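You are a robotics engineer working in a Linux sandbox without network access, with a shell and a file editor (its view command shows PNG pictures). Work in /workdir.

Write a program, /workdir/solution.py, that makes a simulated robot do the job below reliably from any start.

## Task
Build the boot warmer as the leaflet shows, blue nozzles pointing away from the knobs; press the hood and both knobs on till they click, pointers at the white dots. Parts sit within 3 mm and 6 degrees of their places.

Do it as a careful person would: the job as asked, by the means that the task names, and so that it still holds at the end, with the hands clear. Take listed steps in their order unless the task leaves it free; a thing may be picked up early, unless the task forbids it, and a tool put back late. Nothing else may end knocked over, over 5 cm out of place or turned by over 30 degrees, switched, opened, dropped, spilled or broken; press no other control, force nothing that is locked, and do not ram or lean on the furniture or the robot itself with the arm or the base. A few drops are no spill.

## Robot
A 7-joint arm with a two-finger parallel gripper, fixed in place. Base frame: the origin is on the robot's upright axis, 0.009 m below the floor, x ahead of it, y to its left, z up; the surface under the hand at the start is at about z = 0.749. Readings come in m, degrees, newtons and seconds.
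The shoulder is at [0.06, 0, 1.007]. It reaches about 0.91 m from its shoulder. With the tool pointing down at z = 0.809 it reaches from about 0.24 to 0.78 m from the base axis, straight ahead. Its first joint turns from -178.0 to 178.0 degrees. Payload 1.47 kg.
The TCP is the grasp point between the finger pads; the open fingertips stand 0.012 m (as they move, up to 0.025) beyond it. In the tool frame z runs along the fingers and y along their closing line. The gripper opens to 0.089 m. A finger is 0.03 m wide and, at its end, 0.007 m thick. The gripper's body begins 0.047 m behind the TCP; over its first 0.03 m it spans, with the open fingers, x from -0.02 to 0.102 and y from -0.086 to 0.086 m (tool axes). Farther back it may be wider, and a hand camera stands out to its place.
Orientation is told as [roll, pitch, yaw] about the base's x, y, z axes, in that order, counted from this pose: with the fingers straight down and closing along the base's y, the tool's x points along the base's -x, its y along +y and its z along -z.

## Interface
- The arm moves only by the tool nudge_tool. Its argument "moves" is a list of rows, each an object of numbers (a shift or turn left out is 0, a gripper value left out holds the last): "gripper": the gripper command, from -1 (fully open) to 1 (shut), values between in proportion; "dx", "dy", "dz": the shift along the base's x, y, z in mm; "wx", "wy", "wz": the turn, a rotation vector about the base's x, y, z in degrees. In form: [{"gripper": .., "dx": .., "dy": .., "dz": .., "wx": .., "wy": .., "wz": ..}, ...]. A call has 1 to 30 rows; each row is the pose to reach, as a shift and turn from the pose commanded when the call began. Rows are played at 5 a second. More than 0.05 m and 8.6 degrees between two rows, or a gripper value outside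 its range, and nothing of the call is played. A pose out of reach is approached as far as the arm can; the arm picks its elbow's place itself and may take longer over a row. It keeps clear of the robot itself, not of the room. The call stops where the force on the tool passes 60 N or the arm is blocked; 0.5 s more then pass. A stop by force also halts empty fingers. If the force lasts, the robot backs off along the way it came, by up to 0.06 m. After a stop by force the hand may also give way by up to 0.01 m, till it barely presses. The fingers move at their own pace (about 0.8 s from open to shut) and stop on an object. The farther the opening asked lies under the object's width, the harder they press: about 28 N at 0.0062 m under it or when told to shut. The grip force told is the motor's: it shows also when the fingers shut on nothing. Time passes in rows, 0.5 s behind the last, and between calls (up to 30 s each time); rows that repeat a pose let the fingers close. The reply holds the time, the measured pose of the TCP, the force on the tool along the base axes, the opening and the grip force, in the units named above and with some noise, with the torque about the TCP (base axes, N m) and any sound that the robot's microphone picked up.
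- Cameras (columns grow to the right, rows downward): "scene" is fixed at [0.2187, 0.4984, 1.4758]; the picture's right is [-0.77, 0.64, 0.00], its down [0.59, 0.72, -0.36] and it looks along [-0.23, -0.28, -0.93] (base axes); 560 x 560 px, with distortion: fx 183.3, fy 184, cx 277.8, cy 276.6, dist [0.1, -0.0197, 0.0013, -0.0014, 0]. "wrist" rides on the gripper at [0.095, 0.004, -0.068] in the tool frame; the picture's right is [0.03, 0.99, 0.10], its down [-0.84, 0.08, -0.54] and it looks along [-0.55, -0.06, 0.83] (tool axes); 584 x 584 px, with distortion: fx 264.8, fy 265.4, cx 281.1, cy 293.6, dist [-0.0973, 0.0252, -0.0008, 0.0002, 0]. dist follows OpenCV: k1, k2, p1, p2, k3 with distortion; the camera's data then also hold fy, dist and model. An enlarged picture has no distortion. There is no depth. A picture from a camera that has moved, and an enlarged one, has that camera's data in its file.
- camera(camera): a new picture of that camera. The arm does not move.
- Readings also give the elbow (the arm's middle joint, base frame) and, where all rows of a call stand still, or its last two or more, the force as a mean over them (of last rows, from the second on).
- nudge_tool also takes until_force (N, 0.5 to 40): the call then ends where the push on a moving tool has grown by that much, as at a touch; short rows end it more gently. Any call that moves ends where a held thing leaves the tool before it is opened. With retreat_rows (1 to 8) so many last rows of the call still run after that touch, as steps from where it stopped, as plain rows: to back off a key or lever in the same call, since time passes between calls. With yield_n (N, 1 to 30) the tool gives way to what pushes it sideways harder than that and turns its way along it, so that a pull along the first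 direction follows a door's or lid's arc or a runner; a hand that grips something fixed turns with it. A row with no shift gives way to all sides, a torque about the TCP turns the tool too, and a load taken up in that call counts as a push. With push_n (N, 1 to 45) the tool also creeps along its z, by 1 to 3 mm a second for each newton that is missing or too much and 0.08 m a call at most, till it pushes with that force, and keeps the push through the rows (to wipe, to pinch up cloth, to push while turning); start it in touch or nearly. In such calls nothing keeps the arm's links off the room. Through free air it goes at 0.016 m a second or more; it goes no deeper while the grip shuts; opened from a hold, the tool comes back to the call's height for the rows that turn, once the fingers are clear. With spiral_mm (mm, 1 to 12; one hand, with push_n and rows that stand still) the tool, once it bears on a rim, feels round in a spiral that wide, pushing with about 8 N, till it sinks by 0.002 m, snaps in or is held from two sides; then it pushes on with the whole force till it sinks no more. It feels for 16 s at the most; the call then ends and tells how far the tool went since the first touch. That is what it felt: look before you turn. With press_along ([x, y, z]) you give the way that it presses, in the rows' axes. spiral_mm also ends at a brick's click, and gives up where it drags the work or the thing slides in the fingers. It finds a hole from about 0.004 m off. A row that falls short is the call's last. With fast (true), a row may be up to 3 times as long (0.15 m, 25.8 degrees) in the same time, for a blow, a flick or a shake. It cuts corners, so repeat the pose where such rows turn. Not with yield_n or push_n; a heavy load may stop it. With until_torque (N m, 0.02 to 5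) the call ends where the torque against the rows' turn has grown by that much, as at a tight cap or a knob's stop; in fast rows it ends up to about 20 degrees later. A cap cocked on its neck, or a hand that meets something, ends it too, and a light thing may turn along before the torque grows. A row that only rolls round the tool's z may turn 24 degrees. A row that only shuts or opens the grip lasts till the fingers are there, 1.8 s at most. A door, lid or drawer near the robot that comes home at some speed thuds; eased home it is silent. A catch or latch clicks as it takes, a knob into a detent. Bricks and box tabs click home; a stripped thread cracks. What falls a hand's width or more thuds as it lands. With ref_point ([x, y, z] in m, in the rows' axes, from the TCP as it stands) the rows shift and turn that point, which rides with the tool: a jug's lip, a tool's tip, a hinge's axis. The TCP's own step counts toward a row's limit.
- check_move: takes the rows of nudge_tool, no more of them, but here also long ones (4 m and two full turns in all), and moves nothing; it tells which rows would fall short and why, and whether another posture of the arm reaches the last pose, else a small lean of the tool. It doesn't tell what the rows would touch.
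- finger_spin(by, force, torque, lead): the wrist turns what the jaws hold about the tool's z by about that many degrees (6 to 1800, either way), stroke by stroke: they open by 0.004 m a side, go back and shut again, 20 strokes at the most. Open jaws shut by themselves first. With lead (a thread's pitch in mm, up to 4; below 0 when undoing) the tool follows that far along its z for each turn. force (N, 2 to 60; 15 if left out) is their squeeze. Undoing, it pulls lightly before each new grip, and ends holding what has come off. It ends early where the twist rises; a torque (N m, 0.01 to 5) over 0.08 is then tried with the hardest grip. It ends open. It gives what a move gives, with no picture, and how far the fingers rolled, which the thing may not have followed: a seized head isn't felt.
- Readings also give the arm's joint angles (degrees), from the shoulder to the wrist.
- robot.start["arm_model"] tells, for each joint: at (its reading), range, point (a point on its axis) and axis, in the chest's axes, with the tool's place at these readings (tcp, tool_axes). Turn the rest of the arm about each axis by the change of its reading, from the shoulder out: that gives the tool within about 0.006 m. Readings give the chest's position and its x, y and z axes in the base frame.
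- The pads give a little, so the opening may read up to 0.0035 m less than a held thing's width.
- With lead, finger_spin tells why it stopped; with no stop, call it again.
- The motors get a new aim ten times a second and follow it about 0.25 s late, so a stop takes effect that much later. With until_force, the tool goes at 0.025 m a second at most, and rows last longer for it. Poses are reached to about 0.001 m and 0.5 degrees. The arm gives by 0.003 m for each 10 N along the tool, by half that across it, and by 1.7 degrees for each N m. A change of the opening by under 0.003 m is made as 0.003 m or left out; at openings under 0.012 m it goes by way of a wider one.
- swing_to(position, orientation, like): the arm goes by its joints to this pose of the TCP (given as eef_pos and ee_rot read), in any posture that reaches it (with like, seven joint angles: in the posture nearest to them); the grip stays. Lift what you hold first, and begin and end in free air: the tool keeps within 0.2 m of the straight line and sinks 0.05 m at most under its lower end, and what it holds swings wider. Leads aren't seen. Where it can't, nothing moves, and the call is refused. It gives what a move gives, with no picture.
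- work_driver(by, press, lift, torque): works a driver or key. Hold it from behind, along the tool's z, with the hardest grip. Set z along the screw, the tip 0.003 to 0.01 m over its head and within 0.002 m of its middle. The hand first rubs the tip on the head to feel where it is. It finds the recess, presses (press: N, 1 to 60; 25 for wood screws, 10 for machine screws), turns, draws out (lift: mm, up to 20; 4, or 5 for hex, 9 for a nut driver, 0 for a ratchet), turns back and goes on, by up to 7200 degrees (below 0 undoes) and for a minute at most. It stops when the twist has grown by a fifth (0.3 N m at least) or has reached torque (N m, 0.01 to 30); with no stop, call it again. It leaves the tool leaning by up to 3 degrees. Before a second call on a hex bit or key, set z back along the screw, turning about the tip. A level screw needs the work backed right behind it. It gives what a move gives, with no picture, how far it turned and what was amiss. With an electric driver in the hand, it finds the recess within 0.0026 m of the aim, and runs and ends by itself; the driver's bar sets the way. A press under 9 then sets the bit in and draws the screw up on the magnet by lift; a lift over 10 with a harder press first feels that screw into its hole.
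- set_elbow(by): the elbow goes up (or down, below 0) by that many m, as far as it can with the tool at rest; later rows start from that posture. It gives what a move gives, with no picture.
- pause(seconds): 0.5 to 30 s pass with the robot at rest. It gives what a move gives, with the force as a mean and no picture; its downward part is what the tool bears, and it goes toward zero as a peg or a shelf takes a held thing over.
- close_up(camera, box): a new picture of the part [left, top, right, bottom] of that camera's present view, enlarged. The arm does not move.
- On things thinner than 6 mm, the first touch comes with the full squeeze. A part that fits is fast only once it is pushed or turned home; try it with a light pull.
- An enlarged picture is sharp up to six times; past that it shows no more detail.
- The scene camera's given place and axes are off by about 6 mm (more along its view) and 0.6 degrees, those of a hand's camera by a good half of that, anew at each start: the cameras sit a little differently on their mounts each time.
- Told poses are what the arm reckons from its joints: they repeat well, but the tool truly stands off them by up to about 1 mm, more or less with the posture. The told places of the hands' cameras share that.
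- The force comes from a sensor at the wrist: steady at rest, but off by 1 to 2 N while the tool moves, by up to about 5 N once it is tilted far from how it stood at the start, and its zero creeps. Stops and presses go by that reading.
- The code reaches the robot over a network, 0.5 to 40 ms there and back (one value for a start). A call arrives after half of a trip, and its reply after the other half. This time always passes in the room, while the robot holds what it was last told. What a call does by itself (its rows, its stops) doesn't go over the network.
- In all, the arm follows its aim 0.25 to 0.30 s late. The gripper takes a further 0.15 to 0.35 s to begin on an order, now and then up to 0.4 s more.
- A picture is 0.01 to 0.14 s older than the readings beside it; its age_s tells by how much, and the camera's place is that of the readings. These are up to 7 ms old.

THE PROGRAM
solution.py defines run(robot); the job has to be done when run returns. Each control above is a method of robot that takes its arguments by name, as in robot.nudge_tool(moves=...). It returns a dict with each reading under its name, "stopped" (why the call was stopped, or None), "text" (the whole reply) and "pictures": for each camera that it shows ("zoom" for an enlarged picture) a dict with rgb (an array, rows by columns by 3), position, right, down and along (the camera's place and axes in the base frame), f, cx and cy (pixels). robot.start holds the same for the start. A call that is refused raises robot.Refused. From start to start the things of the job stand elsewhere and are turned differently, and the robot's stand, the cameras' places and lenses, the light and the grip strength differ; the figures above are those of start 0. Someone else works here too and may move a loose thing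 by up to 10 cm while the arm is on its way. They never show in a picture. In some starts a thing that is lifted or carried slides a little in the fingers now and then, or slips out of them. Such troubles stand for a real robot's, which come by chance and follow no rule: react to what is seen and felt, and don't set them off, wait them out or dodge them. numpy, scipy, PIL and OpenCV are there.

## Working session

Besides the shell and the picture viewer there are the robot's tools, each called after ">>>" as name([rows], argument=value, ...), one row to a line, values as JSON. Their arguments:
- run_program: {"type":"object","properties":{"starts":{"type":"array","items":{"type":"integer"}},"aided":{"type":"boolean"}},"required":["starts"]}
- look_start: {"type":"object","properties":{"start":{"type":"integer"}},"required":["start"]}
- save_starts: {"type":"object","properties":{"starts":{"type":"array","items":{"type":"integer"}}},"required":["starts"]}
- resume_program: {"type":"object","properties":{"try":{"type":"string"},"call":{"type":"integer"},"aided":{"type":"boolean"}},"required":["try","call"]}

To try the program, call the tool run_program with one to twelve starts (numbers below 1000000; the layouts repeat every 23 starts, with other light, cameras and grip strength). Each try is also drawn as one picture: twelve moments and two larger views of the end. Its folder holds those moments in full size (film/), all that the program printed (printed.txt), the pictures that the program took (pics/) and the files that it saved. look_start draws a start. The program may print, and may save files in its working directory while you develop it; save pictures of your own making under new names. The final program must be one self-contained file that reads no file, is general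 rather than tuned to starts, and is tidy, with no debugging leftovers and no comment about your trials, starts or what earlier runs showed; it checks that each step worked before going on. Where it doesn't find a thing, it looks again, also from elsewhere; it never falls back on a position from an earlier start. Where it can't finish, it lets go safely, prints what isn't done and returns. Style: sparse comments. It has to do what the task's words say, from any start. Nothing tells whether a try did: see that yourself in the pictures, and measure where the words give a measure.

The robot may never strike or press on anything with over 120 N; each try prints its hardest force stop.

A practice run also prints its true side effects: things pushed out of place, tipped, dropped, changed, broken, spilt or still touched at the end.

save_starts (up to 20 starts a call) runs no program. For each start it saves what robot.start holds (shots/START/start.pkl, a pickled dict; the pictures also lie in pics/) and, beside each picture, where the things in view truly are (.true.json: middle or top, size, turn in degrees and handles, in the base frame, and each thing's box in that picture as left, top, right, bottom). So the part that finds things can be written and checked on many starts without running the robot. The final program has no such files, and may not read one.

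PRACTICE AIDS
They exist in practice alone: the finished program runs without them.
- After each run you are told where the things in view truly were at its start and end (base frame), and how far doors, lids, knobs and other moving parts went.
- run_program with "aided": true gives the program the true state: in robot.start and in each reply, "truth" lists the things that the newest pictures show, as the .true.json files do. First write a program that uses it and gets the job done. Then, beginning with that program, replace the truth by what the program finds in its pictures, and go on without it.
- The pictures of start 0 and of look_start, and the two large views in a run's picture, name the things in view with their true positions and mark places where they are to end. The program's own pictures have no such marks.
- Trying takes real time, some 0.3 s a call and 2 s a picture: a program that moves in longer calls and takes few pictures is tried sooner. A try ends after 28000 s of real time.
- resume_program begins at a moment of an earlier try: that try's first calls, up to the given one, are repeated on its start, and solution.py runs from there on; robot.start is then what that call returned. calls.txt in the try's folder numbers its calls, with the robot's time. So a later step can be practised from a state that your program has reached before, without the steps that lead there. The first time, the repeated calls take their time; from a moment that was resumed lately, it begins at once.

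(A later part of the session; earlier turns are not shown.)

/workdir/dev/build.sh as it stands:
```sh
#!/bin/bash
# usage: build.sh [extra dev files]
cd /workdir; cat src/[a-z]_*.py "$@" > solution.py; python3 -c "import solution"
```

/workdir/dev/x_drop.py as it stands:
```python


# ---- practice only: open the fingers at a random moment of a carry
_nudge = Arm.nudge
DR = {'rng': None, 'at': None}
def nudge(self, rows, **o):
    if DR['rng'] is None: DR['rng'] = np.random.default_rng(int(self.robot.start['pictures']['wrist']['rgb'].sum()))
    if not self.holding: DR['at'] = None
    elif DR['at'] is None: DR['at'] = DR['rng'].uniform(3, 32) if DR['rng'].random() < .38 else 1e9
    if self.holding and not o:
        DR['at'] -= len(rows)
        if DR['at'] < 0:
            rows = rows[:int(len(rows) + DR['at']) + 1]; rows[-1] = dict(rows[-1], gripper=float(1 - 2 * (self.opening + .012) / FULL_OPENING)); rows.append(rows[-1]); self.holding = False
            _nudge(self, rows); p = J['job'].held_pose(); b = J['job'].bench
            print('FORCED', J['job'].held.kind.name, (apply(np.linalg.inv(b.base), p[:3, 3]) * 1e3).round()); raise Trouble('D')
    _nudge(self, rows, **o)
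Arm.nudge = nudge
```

>>> run_program(starts=[110,119,120,121,122,123], aided=true)

```text
start 110: the program ran to its end; ended at 962 s after 657 calls; force stops 0; side effects: none; picture: runs/030_start110/film.png
truly, at the start (base frame, m): blower base middle [0.672, 0.027, 0.787], turned -85.0 degrees; air pipe middle [0.423, -0.119, 0.797], turned 14.0 degrees; air pipe middle [0.548, 0.285, 0.797], turned -63.0 degrees; air pipe middle [0.432, -0.279, 0.797], turned 45.0 degrees; air pipe middle [0.453, 0.271, 0.797], turned -158.0 degrees; air pipe middle [0.541, -0.309, 0.797], turned -127.0 degrees; air pipe middle [0.676, 0.299, 0.797], turned 53.0 degrees; glove nozzle middle [0.814, 0.292, 0.791], turned -29.0 degrees; boot nozzle middle [0.678, -0.414, 0.787], turned 139.0 degrees; glove nozzle middle [0.862, 0.17, 0.791], turned 11.0 degrees; boot nozzle middle [0.61, -0.306, 0.787], turned 24.0 degrees; air filter middle [0.514, 0.147, 0.767], turned -170.0 degrees; scent cartridge middle [0.692, -0.204, 0.768], turned 114.0 degrees; filter hood middle [0.432, 0.002, 0.77], turned -57.0 degrees; timer knob middle [0.514, -0.219, 0.758], turned -63.0 degrees; heat knob middle [0.507, -0.118, 0.758], turned 135.0 degrees
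truly, at the end (base frame, m): blower base middle [0.672, 0.027, 0.787], turned -85.0 degrees; air pipe middle [0.706, 0.141, 0.935], turned -131.0 degrees; air pipe middle [0.719, -0.005, 0.856], turned -102.0 degrees; air pipe middle [0.725, -0.078, 0.935], turned 154.0 degrees; air pipe middle [0.712, 0.068, 0.856], turned 131.0 degrees; air pipe middle [0.706, 0.141, 0.856], turned 58.0 degrees; air pipe middle [0.725, -0.078, 0.856], turned 13.0 degrees; glove nozzle middle [0.712, 0.068, 0.929], turned -100.0 degrees; boot nozzle middle [0.737, -0.078, 1.004], turned -85.0 degrees; glove nozzle middle [0.718, -0.006, 0.929], turned 120.0 degrees; boot nozzle middle [0.718, 0.143, 1.004], turned -85.0 degrees; air filter middle [0.618, 0.133, 0.826], turned 109.0 degrees; scent cartridge middle [0.625, 0.052, 0.828], turned 30.0 degrees; filter hood middle [0.618, 0.134, 0.829], turned -142.0 degrees; timer knob middle [0.632, -0.027, 0.818], turned -85.0 degrees; heat knob middle [0.638, -0.095, 0.818], turned -83.0 degrees
                                                                                                                                                                                                                                                                                                                                                                                                                                                                                                                                                                                                                                                                                                                                                                                                                                                                                                                                                                                                                                                                                                                                                                                                                                                                                                                                                                                                      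                                                                                                                                                                                                                                                                                                                                                                                                                                                                                                                                                                                                                                                                                                                                                                                                                                                                                                                                                                                                                                                                                               
END filled 15 calls 657 t 962 cpu 104 | worst [1.5  1.01 2.  ]  | part slipped out of fingers

start 119: the program ran to its end; ended at 919 s after 625 calls; force stops 0; side effects: none; picture: runs/030_start119/film.png
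truly, at the start (base frame, m): blower base middle [0.573, 0.367, 0.781], turned -68.0 degrees; air pipe middle [0.432, 0.256, 0.79], turned 146.0 degrees; air pipe middle [0.454, 0.545, 0.79], turned 143.0 degrees; air pipe middle [0.362, 0.421, 0.79], turned 51.0 degrees; air pipe middle [0.676, -0.068, 0.79], turned 93.0 degrees; air pipe middle [0.902, 0.023, 0.79], turned -16.0 degrees; air pipe middle [0.69, 0.132, 0.79], turned -61.0 degrees; glove nozzle middle [0.212, 0.63, 0.784], turned 32.0 degrees; boot nozzle middle [0.264, 0.509, 0.781], turned -28.0 degrees; glove nozzle middle [0.457, 0.108, 0.784], turned 148.0 degrees; boot nozzle middle [0.795, 0.272, 0.781], turned 69.0 degrees; air filter middle [0.297, 0.401, 0.762], turned -15.0 degrees; scent cartridge middle [0.557, 0.104, 0.763], turned -23.0 degrees; filter hood middle [0.396, 0.338, 0.765], turned -62.0 degrees; timer knob middle [0.603, 0.047, 0.754], turned 25.0 degrees; heat knob middle [0.514, 0.158, 0.754], turned 27.0 degrees
truly, at the end (base frame, m): blower base middle [0.573, 0.367, 0.781], turned -68.0 degrees; air pipe middle [0.65, 0.287, 0.919], turned -27.0 degrees; air pipe middle [0.598, 0.415, 0.845], turned 165.0 degrees; air pipe middle [0.571, 0.478, 0.919], turned -62.0 degrees; air pipe middle [0.651, 0.287, 0.845], turned 25.0 degrees; air pipe middle [0.572, 0.478, 0.845], turned 96.0 degrees; air pipe middle [0.625, 0.351, 0.845], turned -24.0 degrees; glove nozzle middle [0.598, 0.415, 0.913], turned 159.0 degrees; boot nozzle middle [0.66, 0.291, 0.983], turned -68.0 degrees; glove nozzle middle [0.625, 0.351, 0.913], turned -114.0 degrees; boot nozzle middle [0.581, 0.482, 0.983], turned -67.0 degrees; air filter middle [0.496, 0.447, 0.817], turned -82.0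 degrees; scent cartridge middle [0.525, 0.377, 0.819], turned -45.0 degrees; filter hood middle [0.496, 0.447, 0.821], turned -9.0 degrees; timer knob middle [0.553, 0.308, 0.81], turned -68.0 degrees; heat knob middle [0.577, 0.249, 0.81], turned -66.0 degrees
                                                                                                                                                                                                                                                                                                                                                                                                                                                                                                                                                                                                                                                                                                                                                                                                                                                                                                                                                                                                                                                                                                                                                                                                                                                                                                                                                                                                                                                                                                                                                                                                                                                                                                                                                                                                                                                                                                                                                                                                                                                                                                                                                                                                                         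                                                                                                                                                                                                                                                                                                        
END filled 15 calls 625 t 919 cpu 93 | worst [2.02 0.93 2.  ]  |

start 120: the program ran to its end; ended at 926 s after 659 calls; force stops 0; side effects: none; picture: runs/030_start120/film.png
truly, at the start (base frame, m): blower base middle [0.561, 0.13, 0.787], turned -81.0 degrees; air pipe middle [0.311, 0.246, 0.797], turned -21.0 degrees; air pipe middle [0.552, 0.426, 0.797], turned -141.0 degrees; air pipe middle [0.302, 0.348, 0.797], turned -116.0 degrees; air pipe middle [0.749, -0.119, 0.797], turned 170.0 degrees; air pipe middle [0.693, 0.127, 0.797], turned 71.0 degrees; air pipe middle [0.518, -0.172, 0.797], turned -26.0 degrees; glove nozzle middle [0.413, -0.227, 0.791], turned 169.0 degrees; boot nozzle middle [0.56, 0.519, 0.787], turned 146.0 degrees; glove nozzle middle [0.425, 0.574, 0.791], turned 171.0 degrees; boot nozzle middle [0.685, 0.212, 0.787], turned 63.0 degrees; air filter middle [0.424, 0.32, 0.768], turned 92.0 degrees; scent cartridge middle [0.362, 0.208, 0.769], turned 78.0 degrees; filter hood middle [0.721, 0.529, 0.771], turned -177.0 degrees; timer knob middle [0.396, -0.03, 0.759], turned -141.0 degrees; heat knob middle [0.368, -0.131, 0.759], turned 78.0 degrees
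truly, at the end (base frame, m): blower base middle [0.561, 0.13, 0.787], turned -81.0 degrees; air pipe middle [0.621, 0.032, 0.931], turned -86.0 degrees; air pipe middle [0.597, 0.172, 0.855], turned -102.0 degrees; air pipe middle [0.585, 0.243, 0.931], turned -138.0 degrees; air pipe middle [0.585, 0.243, 0.855], turned -151.0 degrees; air pipe middle [0.62, 0.031, 0.855], turned 110.0 degrees; air pipe middle [0.609, 0.102, 0.855], turned 28.0 degrees; glove nozzle middle [0.609, 0.102, 0.925], turned -122.0 degrees; boot nozzle middle [0.596, 0.246, 0.998], turned -80.0 degrees; glove nozzle middle [0.596, 0.173, 0.925], turned -104.0 degrees; boot nozzle middle [0.632, 0.033, 0.998], turned -81.0 degrees; air filter middle [0.501, 0.23, 0.825], turned 27.0 degrees; scent cartridge middle [0.514, 0.152, 0.827], turned -3.0 degrees; filter hood middle [0.501, 0.229, 0.829], turned 87.0 degrees; timer knob middle [0.526, 0.075, 0.817], turned -79.0 degrees; heat knob middle [0.537, 0.009, 0.817], turned -81.0 degrees
                                                                                                                                                                                                                                                                                                                                                                                                                                                                                                                                                                                                                                                                                                                                                                                                                                                                                                                                                                                                                                                                                                                                                                                                                                                                                                                                                                                                                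                                                                                                                                                                                                                                                                                                                                                                                                                                                                                                                                                                                                                                                                                                                                                                                                                                                                                                                                                                                                                                                            
END filled 15 calls 659 t 926 cpu 94 | worst [2.41 1.69 2.  ] boot nozzle [2.41 1.19 1.  ] | fingers missed timer knob

start 121: the program ran to its end; ended at 831 s after 555 calls; force stops 0; side effects: none; picture: runs/030_start121/film.png
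truly, at the start (base frame, m): blower base middle [0.548, 0.409, 0.78], turned 129.0 degrees; air pipe middle [0.358, 0.518, 0.789], turned 179.0 degrees; air pipe middle [0.547, 0.147, 0.789], turned 144.0 degrees; air pipe middle [0.472, 0.085, 0.789], turned -165.0 degrees; air pipe middle [0.104, 0.508, 0.789], turned -60.0 degrees; air pipe middle [0.678, 0.036, 0.789], turned 141.0 degrees; air pipe middle [0.473, 0.243, 0.789], turned -12.0 degrees; glove nozzle middle [0.24, 0.739, 0.783], turned 81.0 degrees; boot nozzle middle [0.676, 0.151, 0.779], turned 87.0 degrees; glove nozzle middle [0.411, 0.364, 0.783], turned -105.0 degrees; boot nozzle middle [0.255, 0.624, 0.779], turned 79.0 degrees; air filter middle [0.324, 0.409, 0.761], turned -66.0 degrees; scent cartridge middle [0.31, 0.306, 0.762], turned -123.0 degrees; filter hood middle [0.173, 0.45, 0.764], turned 103.0 degrees; timer knob middle [0.348, 0.209, 0.753], turned -79.0 degrees; heat knob middle [0.441, 0.278, 0.753], turned 121.0 degrees
truly, at the end (base frame, m): blower base middle [0.548, 0.409, 0.78], turned 129.0 degrees; air pipe middle [0.579, 0.306, 0.842], turned 54.0 degrees; air pipe middle [0.496, 0.41, 0.842], turned 34.0 degrees; air pipe middle [0.58, 0.306, 0.914], turned 114.0 degrees; air pipe middle [0.537, 0.358, 0.842], turned -141.0 degrees; air pipe middle [0.453, 0.462, 0.842], turned -75.0 degrees; air pipe middle [0.454, 0.462, 0.914], turned -122.0 degrees; glove nozzle middle [0.496, 0.41, 0.908], turned 135.0 degrees; boot nozzle middle [0.572, 0.299, 0.977], turned 129.0 degrees; glove nozzle middle [0.538, 0.358, 0.908], turned 159.0 degrees; boot nozzle middle [0.445, 0.455, 0.977], turned 129.0 degrees; air filter middle [0.642, 0.356, 0.815], turned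 32.0 degrees; filter hood middle [0.642, 0.356, 0.818], turned -173.0 degrees; timer knob middle [0.55, 0.47, 0.807], turned 130.0 degrees; heat knob middle [0.511, 0.518, 0.807], turned 128.0 degrees
                                                                                                                                                                                                                                                                                                                                                                                                                                                                                                                                                                                                                                                                                                                                                                                                                                                                                                                                                                                                                                                                                                                                                                                                                                                                                                                                                                                                                                                                                                                                                                                                                                                                                                                                                                                                                                                                                                                                                                                                                                                                                                                                                                                                                                                                                      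                                                                                                                                                                                                                                           
END filled 15 calls 555 t 831 cpu 87 | worst [1.18 1.43 1.  ]  |

start 122: the program ran to its end; ended at 909 s after 653 calls; force stops 0; side effects: none; picture: runs/030_start122/film.png
truly, at the start (base frame, m): blower base middle [0.249, 0.479, 0.786], turned 79.0 degrees; air pipe middle [0.057, 0.597, 0.796], turned 161.0 degrees; air pipe middle [-0.078, 0.559, 0.796], turned 61.0 degrees; air pipe middle [0.075, 0.723, 0.796], turned 82.0 degrees; air pipe middle [0.433, 0.256, 0.796], turned 121.0 degrees; air pipe middle [0.539, 0.143, 0.796], turned -111.0 degrees; air pipe middle [0.001, 0.692, 0.796], turned 89.0 degrees; glove nozzle middle [-0.027, 0.429, 0.79], turned -4.0 degrees; boot nozzle middle [0.661, 0.331, 0.786], turned 4.0 degrees; glove nozzle middle [0.598, 0.11, 0.79], turned 137.0 degrees; boot nozzle middle [0.631, 0.189, 0.786], turned -174.0 degrees; air filter middle [0.589, 0.296, 0.766], turned -77.0 degrees; scent cartridge middle [0.193, 0.272, 0.767], turned 90.0 degrees; filter hood middle [0.1, 0.536, 0.769], turned 146.0 degrees; timer knob middle [0.299, 0.253, 0.756], turned -40.0 degrees; heat knob middle [0.521, 0.343, 0.756], turned 146.0 degrees
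truly, at the end (base frame, m): blower base middle [0.249, 0.479, 0.786], turned 79.0 degrees; air pipe middle [0.198, 0.451, 0.857], turned -135.0 degrees; air pipe middle [0.184, 0.377, 0.857], turned 20.0 degrees; air pipe middle [0.226, 0.599, 0.857], turned 161.0 degrees; air pipe middle [0.184, 0.377, 0.938], turned 36.0 degrees; air pipe middle [0.227, 0.599, 0.938], turned 104.0 degrees; air pipe middle [0.212, 0.525, 0.857], turned 15.0 degrees; glove nozzle middle [0.198, 0.452, 0.931], turned 165.0 degrees; boot nozzle middle [0.215, 0.602, 1.008], turned 80.0 degrees; glove nozzle middle [0.212, 0.526, 0.931], turned 50.0 degrees; boot nozzle middle [0.172, 0.38, 1.008], turned 79.0 degrees; scent cartridge middle [0.288, 0.442, 0.827], turned -146.0 degrees; filter hood middle [0.272, 0.36, 0.829], turned 0.0 degrees; timer knob middle [0.303, 0.522, 0.817], turned 80.0 degrees; heat knob middle [0.316, 0.59, 0.817], turned 80.0 degrees
                                                                                                                                                                                                                                                                                                                                                                                                                                                                                                                                                                                                                                                                                                                                                                                                                                                                                                                                                                                                                                                                                                                                                                                                                                                                                                                                                                                                                                                                                         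                                                                                                                                                                                                                                                                                                                                                                                                                                                                                                                                                                                                                                                                                                                                                                                                                                                                                                                                                                                                                                        
END filled 15 calls 653 t 909 cpu 86 | worst [1.56 1.71 1.  ]  |

start 123: the program ran to its end; ended at 1300 s after 873 calls; force stops 0; side effects: none; picture: runs/030_start123/film.png
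truly, at the start (base frame, m): blower base middle [0.369, 0.428, 0.773], turned -45.0 degrees; air pipe middle [0.345, 0.22, 0.782], turned -43.0 degrees; air pipe middle [0.252, 0.59, 0.782], turned 131.0 degrees; air pipe middle [0.201, 0.771, 0.782], turned -38.0 degrees; air pipe middle [0.621, 0.326, 0.782], turned -167.0 degrees; air pipe middle [0.404, 0.16, 0.782], turned -16.0 degrees; air pipe middle [0.723, 0.414, 0.782], turned -15.0 degrees; glove nozzle middle [0.621, 0.431, 0.776], turned -168.0 degrees; boot nozzle middle [0.075, 0.666, 0.773], turned -116.0 degrees; glove nozzle middle [0.105, 0.369, 0.776], turned -49.0 degrees; boot nozzle middle [0.04, 0.563, 0.773], turned 68.0 degrees; air filter middle [0.213, 0.366, 0.754], turned 148.0 degrees; scent cartridge middle [0.142, 0.432, 0.755], turned 7.0 degrees; filter hood middle [0.488, 0.133, 0.757], turned -46.0 degrees; timer knob middle [0.49, 0.25, 0.745], turned 107.0 degrees; heat knob middle [0.248, 0.32, 0.745], turned 102.0 degrees
truly, at the end (base frame, m): blower base middle [0.369, 0.428, 0.773], turned -45.0 degrees; air pipe middle [0.47, 0.386, 0.91], turned -76.0 degrees; air pipe middle [0.421, 0.433, 0.837], turned -49.0 degrees; air pipe middle [0.326, 0.53, 0.91], turned -135.0 degrees; air pipe middle [0.374, 0.481, 0.837], turned -78.0 degrees; air pipe middle [0.47, 0.386, 0.837], turned -16.0 degrees; air pipe middle [0.325, 0.53, 0.837], turned 75.0 degrees; glove nozzle middle [0.374, 0.482, 0.904], turned -138.0 degrees; boot nozzle middle [0.333, 0.538, 0.974], turned -45.0 degrees; glove nozzle middle [0.422, 0.434, 0.904], turned -18.0 degrees; boot nozzle middle [0.477, 0.393, 0.974], turned -46.0 degrees; scent cartridge middle [0.321, 0.419, 0.81], turned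 -37.0 degrees; filter hood middle [0.267, 0.471, 0.812], turned -63.0 degrees; timer knob middle [0.373, 0.366, 0.801], turned -46.0 degrees; heat knob middle [0.418, 0.321, 0.801], turned -46.0 degrees
                                                                                                                                                                                                                                                                                                                                                                                                                                                                                                                                                                                                                                                                                                                                                                                                                                                                                                                                                                                                                                                                                                                                                                                                                                                                                                                                                                                                                                                                                                                                                                                                                                                                                                                                                                                                                                                                                                                                                                                                                                                                                                                                                                                                                                                                                    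                                                                                                                                                     
END filled 15 calls 873 t 1300 cpu 292 | worst [1.71 0.94 1.  ]  | part slipped out of fingers; part shifted in fingers; glove nozzle is not where it was
```

```bash
cd /workdir && dev/build.sh dev/dbg.py dev/x_drop.py && cat dev/log.sh
```

```text
#!/bin/bash
# usage: log.sh run [before] [after] [pattern]
grep -v '^ *$' /workdir/runs/*$1/printed.txt | grep -v 'adopt\|locate_parts\|  review\|measure_seat ' | sed -E 's/ \[[0-9]s\]$//; s/ +/ /g; s/(choose) ([a-z]{2}[0-9.]+ )+/\1 .. /' | grep -B${2:-3} -A${3:-3} -E "${4:-Looking|While|REFUSED|Traceback}" | cut -c1-170 | uniq
```

>>> run_program(starts=[124,125,126,127], aided=true)

```text
start 124: the program ran to its end; ended at 2587 s after 1518 calls; force stops 0; side effects: wr glove1 was dropped, not set down; picture: runs/031_start124/film.png
truly, at the start (base frame, m): blower base middle [0.394, 0.513, 0.778], turned -35.0 degrees; air pipe middle [0.226, 0.767, 0.788], turned -125.0 degrees; air pipe middle [0.181, 0.645, 0.788], turned 33.0 degrees; air pipe middle [0.087, 0.589, 0.788], turned -167.0 degrees; air pipe middle [0.546, 0.226, 0.788], turned 55.0 degrees; air pipe middle [0.583, 0.565, 0.788], turned 55.0 degrees; air pipe middle [0.19, 0.444, 0.788], turned 80.0 degrees; glove nozzle middle [0.627, 0.378, 0.782], turned 130.0 degrees; boot nozzle middle [0.163, 0.8, 0.778], turned -90.0 degrees; glove nozzle middle [0.683, 0.273, 0.782], turned -12.0 degrees; boot nozzle middle [0.661, 0.483, 0.778], turned -153.0 degrees; air filter middle [0.326, 0.302, 0.758], turned -143.0 degrees; scent cartridge middle [0.411, 0.267, 0.759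], turned -145.0 degrees; filter hood middle [0.304, 0.384, 0.761], turned -158.0 degrees; timer knob middle [0.469, 0.31, 0.749], turned 106.0 degrees; heat knob middle [0.593, 0.457, 0.749], turned 123.0 degrees
truly, at the end (base frame, m): blower base middle [0.394, 0.513, 0.778], turned -35.0 degrees; air pipe middle [0.511, 0.487, 0.847], turned -158.0 degrees; air pipe middle [0.388, 0.571, 0.847], turned -4.0 degrees; air pipe middle [0.141, 0.651, 0.788], turned -120.0 degrees; air pipe middle [0.327, 0.613, 0.926], turned -84.0 degrees; air pipe middle [0.328, 0.612, 0.847], turned 126.0 degrees; air pipe middle [0.511, 0.487, 0.926], turned -45.0 degrees; glove nozzle middle [0.6, 0.3, 0.782], turned 178.0 degrees; boot nozzle middle [0.334, 0.623, 0.995], turned -32.0 degrees; glove nozzle middle [0.447, 0.479, 0.816], turned -100.0 degrees; boot nozzle middle [0.473, 0.617, 0.759], turned -128.0 degrees; scent cartridge middle [0.344, 0.493, 0.818], turned -180.0 degrees; filter hood middle [0.277, 0.539, 0.821], turned -88.0 degrees; timer knob middle [0.41, 0.448, 0.809], turned -34.0 degrees; heat knob middle [0.467, 0.409, 0.809], turned -33.0 degrees
                                                                                                                                                                                                                                                                                                                                                                                                                                                                                                                                                                                                                                                                                                                                                                                                                                                                                                                                                                                                                                                                                                                                                                                                                                                        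                                                                                                                                                                                                                                                                                                                                                                                                                                                                                                                                                                                                                                                                                                                                                                                                                                                                                                                                                                 
END filled 11 calls 1518 t 2587 cpu 1154 | worst [222.21  93.99   3.  ] air pipe [73.9   0.01 -0.  ] glove nozzle [108.14 -93.99  -0.  ] glove nozzle [ 49.16 -93. | fingers missed timer knob; D; D; D; D; D; D; found no glove nozzle that can be ; D; D; glove nozzle had to be pushed into; glove nozzle had to be pushed into; glove nozzle had to be pushed into; D

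start 125: the program ran to its end; ended at 1299 s after 926 calls; force stops 0; side effects: none; picture: runs/031_start125/film.png
truly, at the start (base frame, m): blower base middle [0.443, 0.392, 0.77], turned -58.0 degrees; air pipe middle [0.103, 0.398, 0.779], turned -89.0 degrees; air pipe middle [0.644, 0.226, 0.779], turned -97.0 degrees; air pipe middle [0.069, 0.45, 0.779], turned -147.0 degrees; air pipe middle [0.175, 0.623, 0.779], turned -92.0 degrees; air pipe middle [0.484, 0.207, 0.779], turned -155.0 degrees; air pipe middle [0.533, 0.034, 0.779], turned -114.0 degrees; glove nozzle middle [0.316, 0.723, 0.773], turned 82.0 degrees; boot nozzle middle [0.209, 0.536, 0.77], turned -155.0 degrees; glove nozzle middle [0.377, 0.05, 0.773], turned -152.0 degrees; boot nozzle middle [0.777, 0.121, 0.77], turned 40.0 degrees; air filter middle [0.228, 0.452, 0.752], turned 97.0 degrees; scent cartridge middle [0.334, 0.265, 0.753], turned 150.0 degrees; filter hood middle [0.231, 0.663, 0.755], turned -179.0 degrees; timer knob middle [0.375, 0.206, 0.744], turned 106.0 degrees; heat knob middle [0.2, 0.333, 0.744], turned -40.0 degrees
truly, at the end (base frame, m): blower base middle [0.443, 0.392, 0.77], turned -58.0 degrees; air pipe middle [0.103, 0.398, 0.779], turned -89.0 degrees; air pipe middle [0.46, 0.442, 0.832], turned -20.0 degrees; air pipe middle [0.069, 0.45, 0.779], turned -147.0 degrees; air pipe middle [0.424, 0.497, 0.832], turned 134.0 degrees; air pipe middle [0.494, 0.385, 0.832], turned -138.0 degrees; air pipe middle [0.529, 0.329, 0.832], turned -53.0 degrees; glove nozzle middle [0.53, 0.44, 0.751], turned -164.0 degrees; boot nozzle middle [0.209, 0.536, 0.77], turned -155.0 degrees; glove nozzle middle [0.371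, 0.21, 0.751], turned 8.0 degrees; boot nozzle middle [0.777, 0.121, 0.77], turned 40.0 degrees; scent cartridge middle [0.396, 0.394, 0.806], turned 92.0 degrees; filter hood middle [0.357, 0.456, 0.808], turned -87.0 degrees; timer knob middle [0.433, 0.333, 0.797], turned -57.0 degrees; heat knob middle [0.466, 0.28, 0.797], turned -58.0 degrees
                                                                                                                                                                                                                                                                                                                                                                                                                                                                                                                                                                                                                                                                                                                                                                                                                                                                                                                                                                                                                                                                                                                                                                                                                                                                                                                                                                                                                                                                                                                                                                                                                                                                                                                                                                                                                                                                                                                                                                                                                                                                                                                                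                                                                                                                                                                                                                                                                       
END filled 9 calls 926 t 1299 cpu 282 | worst [333.87 195.01  98.  ] glove nozzle [  70.85 -138.01   -0.  ] glove nozzle [  65.61 -138.01   -0.  ] air pipe [   | D; D; D; D; D; D; D; D; D

start 126: the program ran to its end; ended at 1209 s after 824 calls; force stops 0; side effects: none; picture: runs/031_start126/film.png
truly, at the start (base frame, m): blower base middle [0.358, 0.45, 0.771], turned -28.0 degrees; air pipe middle [0.191, 0.684, 0.781], turned -142.0 degrees; air pipe middle [0.088, 0.649, 0.781], turned 167.0 degrees; air pipe middle [0.43, 0.572, 0.781], turned -80.0 degrees; air pipe middle [0.212, 0.272, 0.781], turned -172.0 degrees; air pipe middle [0.617, 0.418, 0.781], turned -78.0 degrees; air pipe middle [0.654, 0.261, 0.781], turned -143.0 degrees; glove nozzle middle [0.572, 0.177, 0.774], turned 95.0 degrees; boot nozzle middle [0.517, 0.293, 0.771], turned -132.0 degrees; glove nozzle middle [0.123, 0.587, 0.774], turned 61.0 degrees; boot nozzle middle [0.02, 0.447, 0.771], turned 115.0 degrees; air filter middle [0.594, 0.27, 0.751], turned 127.0 degrees; scent cartridge middle [0.087, 0.492, 0.752], turned 119.0 degrees; filter hood middle [0.131, 0.363, 0.754], turned 114.0 degrees; timer knob middle [0.337, 0.203, 0.742], turned -83.0 degrees; heat knob middle [0.323, 0.286, 0.742], turned 57.0 degrees
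truly, at the end (base frame, m): blower base middle [0.358, 0.45, 0.771], turned -28.0 degrees; air pipe middle [0.412, 0.472, 0.839], turned -174.0 degrees; air pipe middle [0.477, 0.438, 0.918], turned 155.0 degrees; air pipe middle [0.282, 0.54, 0.839], turned 132.0 degrees; air pipe middle [0.282, 0.54, 0.918], turned -65.0 degrees; air pipe middle [0.476, 0.438, 0.839], turned 15.0 degrees; air pipe middle [0.347, 0.506, 0.839], turned -80.0 degrees; glove nozzle middle [0.412, 0.472, 0.912], turned 82.0 degrees; boot nozzle middle [0.482, 0.449, 0.986], turned -27.0 degrees; glove nozzle middle [0.346, 0.507, 0.912], turned 72.0 degrees; boot nozzle middle [0.287, 0.551, 0.986], turned -27.0 degrees; scent cartridge middle [0.312, 0.425, 0.811], turned 92.0 degrees; filter hood middle [0.241, 0.462, 0.813], turned 87.0 degrees; timer knob middle [0.383, 0.388, 0.801], turned -29.0 degrees; heat knob middle [0.443, 0.356, 0.801], turned -27.0 degrees
                                                                                                                                                                                                                                                                                                                                                                                                                                                                                                                                                                                                                                                                                                                                                                                                                                                                                                                                                                                                                                                                                                                                                                                                                                                                                                                                                                                                                                                                                    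                                                                                                                                                                                                                                                                                                                                                                                                                                                                                                                                                                                                                                                                                                                                                                                                                                                                                                                                                                                                                                    
END filled 15 calls 824 t 1209 cpu 210 | worst [1.54 1.39 1.  ]  | D; D; D

start 127: the program ran to its end; ended at 1994 s after 1275 calls; force stops 0; side effects: none; picture: runs/031_start127/film.png
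truly, at the start (base frame, m): blower base middle [0.531, 0.311, 0.766], turned -63.0 degrees; air pipe middle [0.511, 0.115, 0.775], turned -17.0 degrees; air pipe middle [0.665, 0.33, 0.775], turned 146.0 degrees; air pipe middle [0.557, 0.503, 0.775], turned -72.0 degrees; air pipe middle [0.539, -0.16, 0.775], turned 29.0 degrees; air pipe middle [0.362, 0.635, 0.775], turned -149.0 degrees; air pipe middle [0.204, 0.493, 0.775], turned -148.0 degrees; glove nozzle middle [0.867, 0.066, 0.769], turned -79.0 degrees; boot nozzle middle [0.772, -0.046, 0.765], turned 114.0 degrees; glove nozzle middle [0.711, 0.183, 0.769], turned -174.0 degrees; boot nozzle middle [0.356, 0.481, 0.765], turned 155.0 degrees; air filter middle [0.409, 0.198, 0.748], turned -116.0 degrees; scent cartridge middle [0.369, 0.332, 0.749], turned -100.0 degrees; filter hood middle [0.319, 0.182, 0.751], turned 57.0 degrees; timer knob middle [0.586, 0.01, 0.739], turned -130.0 degrees; heat knob middle [0.632, 0.0, 0.739], turned -94.0 degrees
truly, at the end (base frame, m): blower base middle [0.532, 0.312, 0.766], turned -63.0 degrees; air pipe middle [0.511, 0.115, 0.775], turned -17.0 degrees; air pipe middle [0.552, 0.359, 0.827], turned -97.0 degrees; air pipe middle [0.522, 0.418, 0.827], turned 30.0 degrees; air pipe middle [0.539, -0.16, 0.775], turned 29.0 degrees; air pipe middle [0.582, 0.3, 0.827], turned 177.0 degrees; air pipe middle [0.611, 0.241, 0.827], turned 132.0 degrees; glove nozzle middle [0.62, 0.022, 0.746], turned -56.0 degrees; boot nozzle middle [0.772, -0.046, 0.765], turned 114.0 degrees; glove nozzle middle [0.553, 0.359, 0.892], turned 136.0 degrees; boot nozzle middle [0.356, 0.481, 0.765], turned 155.0 degrees; air filter middle [0.452, 0.383, 0.8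], turned -132.0 degrees; scent cartridge middle [0.484, 0.318, 0.802], turned -164.0 degrees; filter hood middle [0.452, 0.382, 0.804], turned 131.0 degrees; timer knob middle [0.516, 0.253, 0.793], turned -62.0 degrees; heat knob middle [0.544, 0.198, 0.793], turned -62.0 degrees
                                                                                                                                                                                                                                                                                                                                                                                                                                                                                                                                                                                                                                                                                                                                                                                                                                                                                                                                                                                                                                                                                                                                                                                                                                                                                                                                                                                                                                                                                                                                                                                                                                                                                                                                                                                                                                                                                                                                                                                                                                                                                                                 
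END filled 10 calls 1275 t 1994 cpu 1063 | worst [330.21 194.33 177.  ] glove nozzle [65.36 -0.58 -0.  ] air pipe [  0.41 -70.58   0.  ] air pipe [  1.47 -70.58   | D; found no air filter that can be ta; D; D; air pipe hangs loose in fingers; part slipped out of fingers; D; found no glove nozzle that can be ; found no glove nozzle that can be ; found no glove nozzle that can be ; found no glove nozzle that can be ; found no glove nozzle that can be ; found no g
```

```bash
cd /workdir; dev/log.sh 031_start127 6 1 | tail -90
```

```text
--
 measure_grip #756 [-0.15 0.26 0.44 -0.02 0.08 0.04] m0.84
 insert #762 True foot [ 0.07 -0.13 -0.1 ] click False q[ 36. 29. -24. 103. 50. 52. 76.]
 measure_seated #765 air pipe [0.31 0.02 0. ] tilt 0.1 m0.84
 next_part #765 == glove nozzle r0.81 b5 tilt -40 t1174
 inspect #770 [ 0.96 -0.59 0.12 -0.1 0.06 -0.05] m0.84
 #775 t1195 {} p[631.9 60.1 794.7] F[0.3 1.1 0.6] o0.0 stopped in row 13: the held thing left the tool
Looking again: the part slipped out of the fingers.
 let_go #777 None
--
 confirm #827 glove nozzle False False
 choose miss ['glove nozzle', 'glove nozzle'] next 
 confirm #827 glove nozzle False False
 next_part #827 == glove nozzle r0.68 b16 tilt -0 t1256
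 inspect #832 [ 0.13 0.03 0.24 -0.04 0.04 -0.03] m0.82
FORCED glove nozzle [193. 76. 30.]
Looking again: D.
 let_go #837 None
--
 confirm #907 air pipe False False
 next_part #907 == glove nozzle r0.65 b16 tilt -0 t1420
 inspect #912 [ 0.28 -0.21 0.29 -0.05 -0. 0.02] m0.85
 measure_grip #923 [ 1.13 0.46 -0.93 0.33 0.18 -0.04] m0.78
 insert #926 True foot [0.63 0.38 0.4 ] click False q[ 40. 32. -5. 87. 3. 62. 127.]
 measure_seated #929 glove nozzle [0.56 0.52 0. ] tilt 0.3 m0.83
Looking again: found no glove nozzle that can be taken.
 let_go #929 None
--
 choose miss ['glove nozzle', 'glove nozzle'] next 
 confirm #979 glove nozzle False False
 choose miss ['glove nozzle', 'glove nozzle'] next 
 confirm #979 glove nozzle False False
 choose miss ['glove nozzle', 'glove nozzle'] next 
 confirm #979 glove nozzle False False
Looking again: found no glove nozzle that can be taken.
 let_go #979 None
--
 choose miss ['air pipe', 'air pipe'] next 
 confirm #1047 air pipe False False
 choose miss ['air pipe', 'air pipe'] next 
 confirm #1047 air pipe False False
 choose miss ['air pipe', 'air pipe'] next 
 confirm #1047 air pipe False False
Looking again: found no glove nozzle that can be taken.
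 let_go #1047 None
--
 choose miss ['glove nozzle', 'glove nozzle'] next 
 confirm #1082 glove nozzle False False
 choose miss ['glove nozzle', 'glove nozzle'] next 
 confirm #1082 glove nozzle False False
 choose miss ['glove nozzle', 'glove nozzle'] next 
 confirm #1082 glove nozzle False False
Looking again: found no glove nozzle that can be taken.
 let_go #1082 None
--
 choose miss ['glove nozzle', 'glove nozzle'] next 
 confirm #1132 glove nozzle False False
 choose miss ['glove nozzle', 'glove nozzle'] next 
 confirm #1132 glove nozzle False False
 choose miss ['glove nozzle', 'glove nozzle'] next 
 confirm #1132 glove nozzle False False
Looking again: found no glove nozzle that can be taken.
 let_go #1132 None
--
 choose miss ['glove nozzle', 'glove nozzle'] next 
 confirm #1183 glove nozzle False False
 choose miss ['glove nozzle', 'glove nozzle'] next 
 confirm #1183 glove nozzle False False
 choose miss ['glove nozzle', 'glove nozzle'] next 
 confirm #1183 glove nozzle False False
Looking again: found no glove nozzle that can be taken.
 let_go #1183 None
--
 choose miss ['air pipe', 'air pipe'] next 
 confirm #1236 air pipe False False
 choose miss ['air pipe', 'air pipe'] next 
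 confirm #1236 air pipe False False
 choose miss ['air pipe', 'air pipe'] next 
 confirm #1236 air pipe False False
Looking again: found no glove nozzle that can be taken.
 let_go #1236 None
--
 choose miss ['glove nozzle', 'glove nozzle'] next 
 confirm #1271 glove nozzle False False
 choose miss ['glove nozzle', 'glove nozzle'] next 
 confirm #1271 glove nozzle False False
 choose miss ['glove nozzle', 'glove nozzle'] next 
 confirm #1271 glove nozzle False False
Looking again: found no glove nozzle that can be taken.
 let_go #1271 None
```

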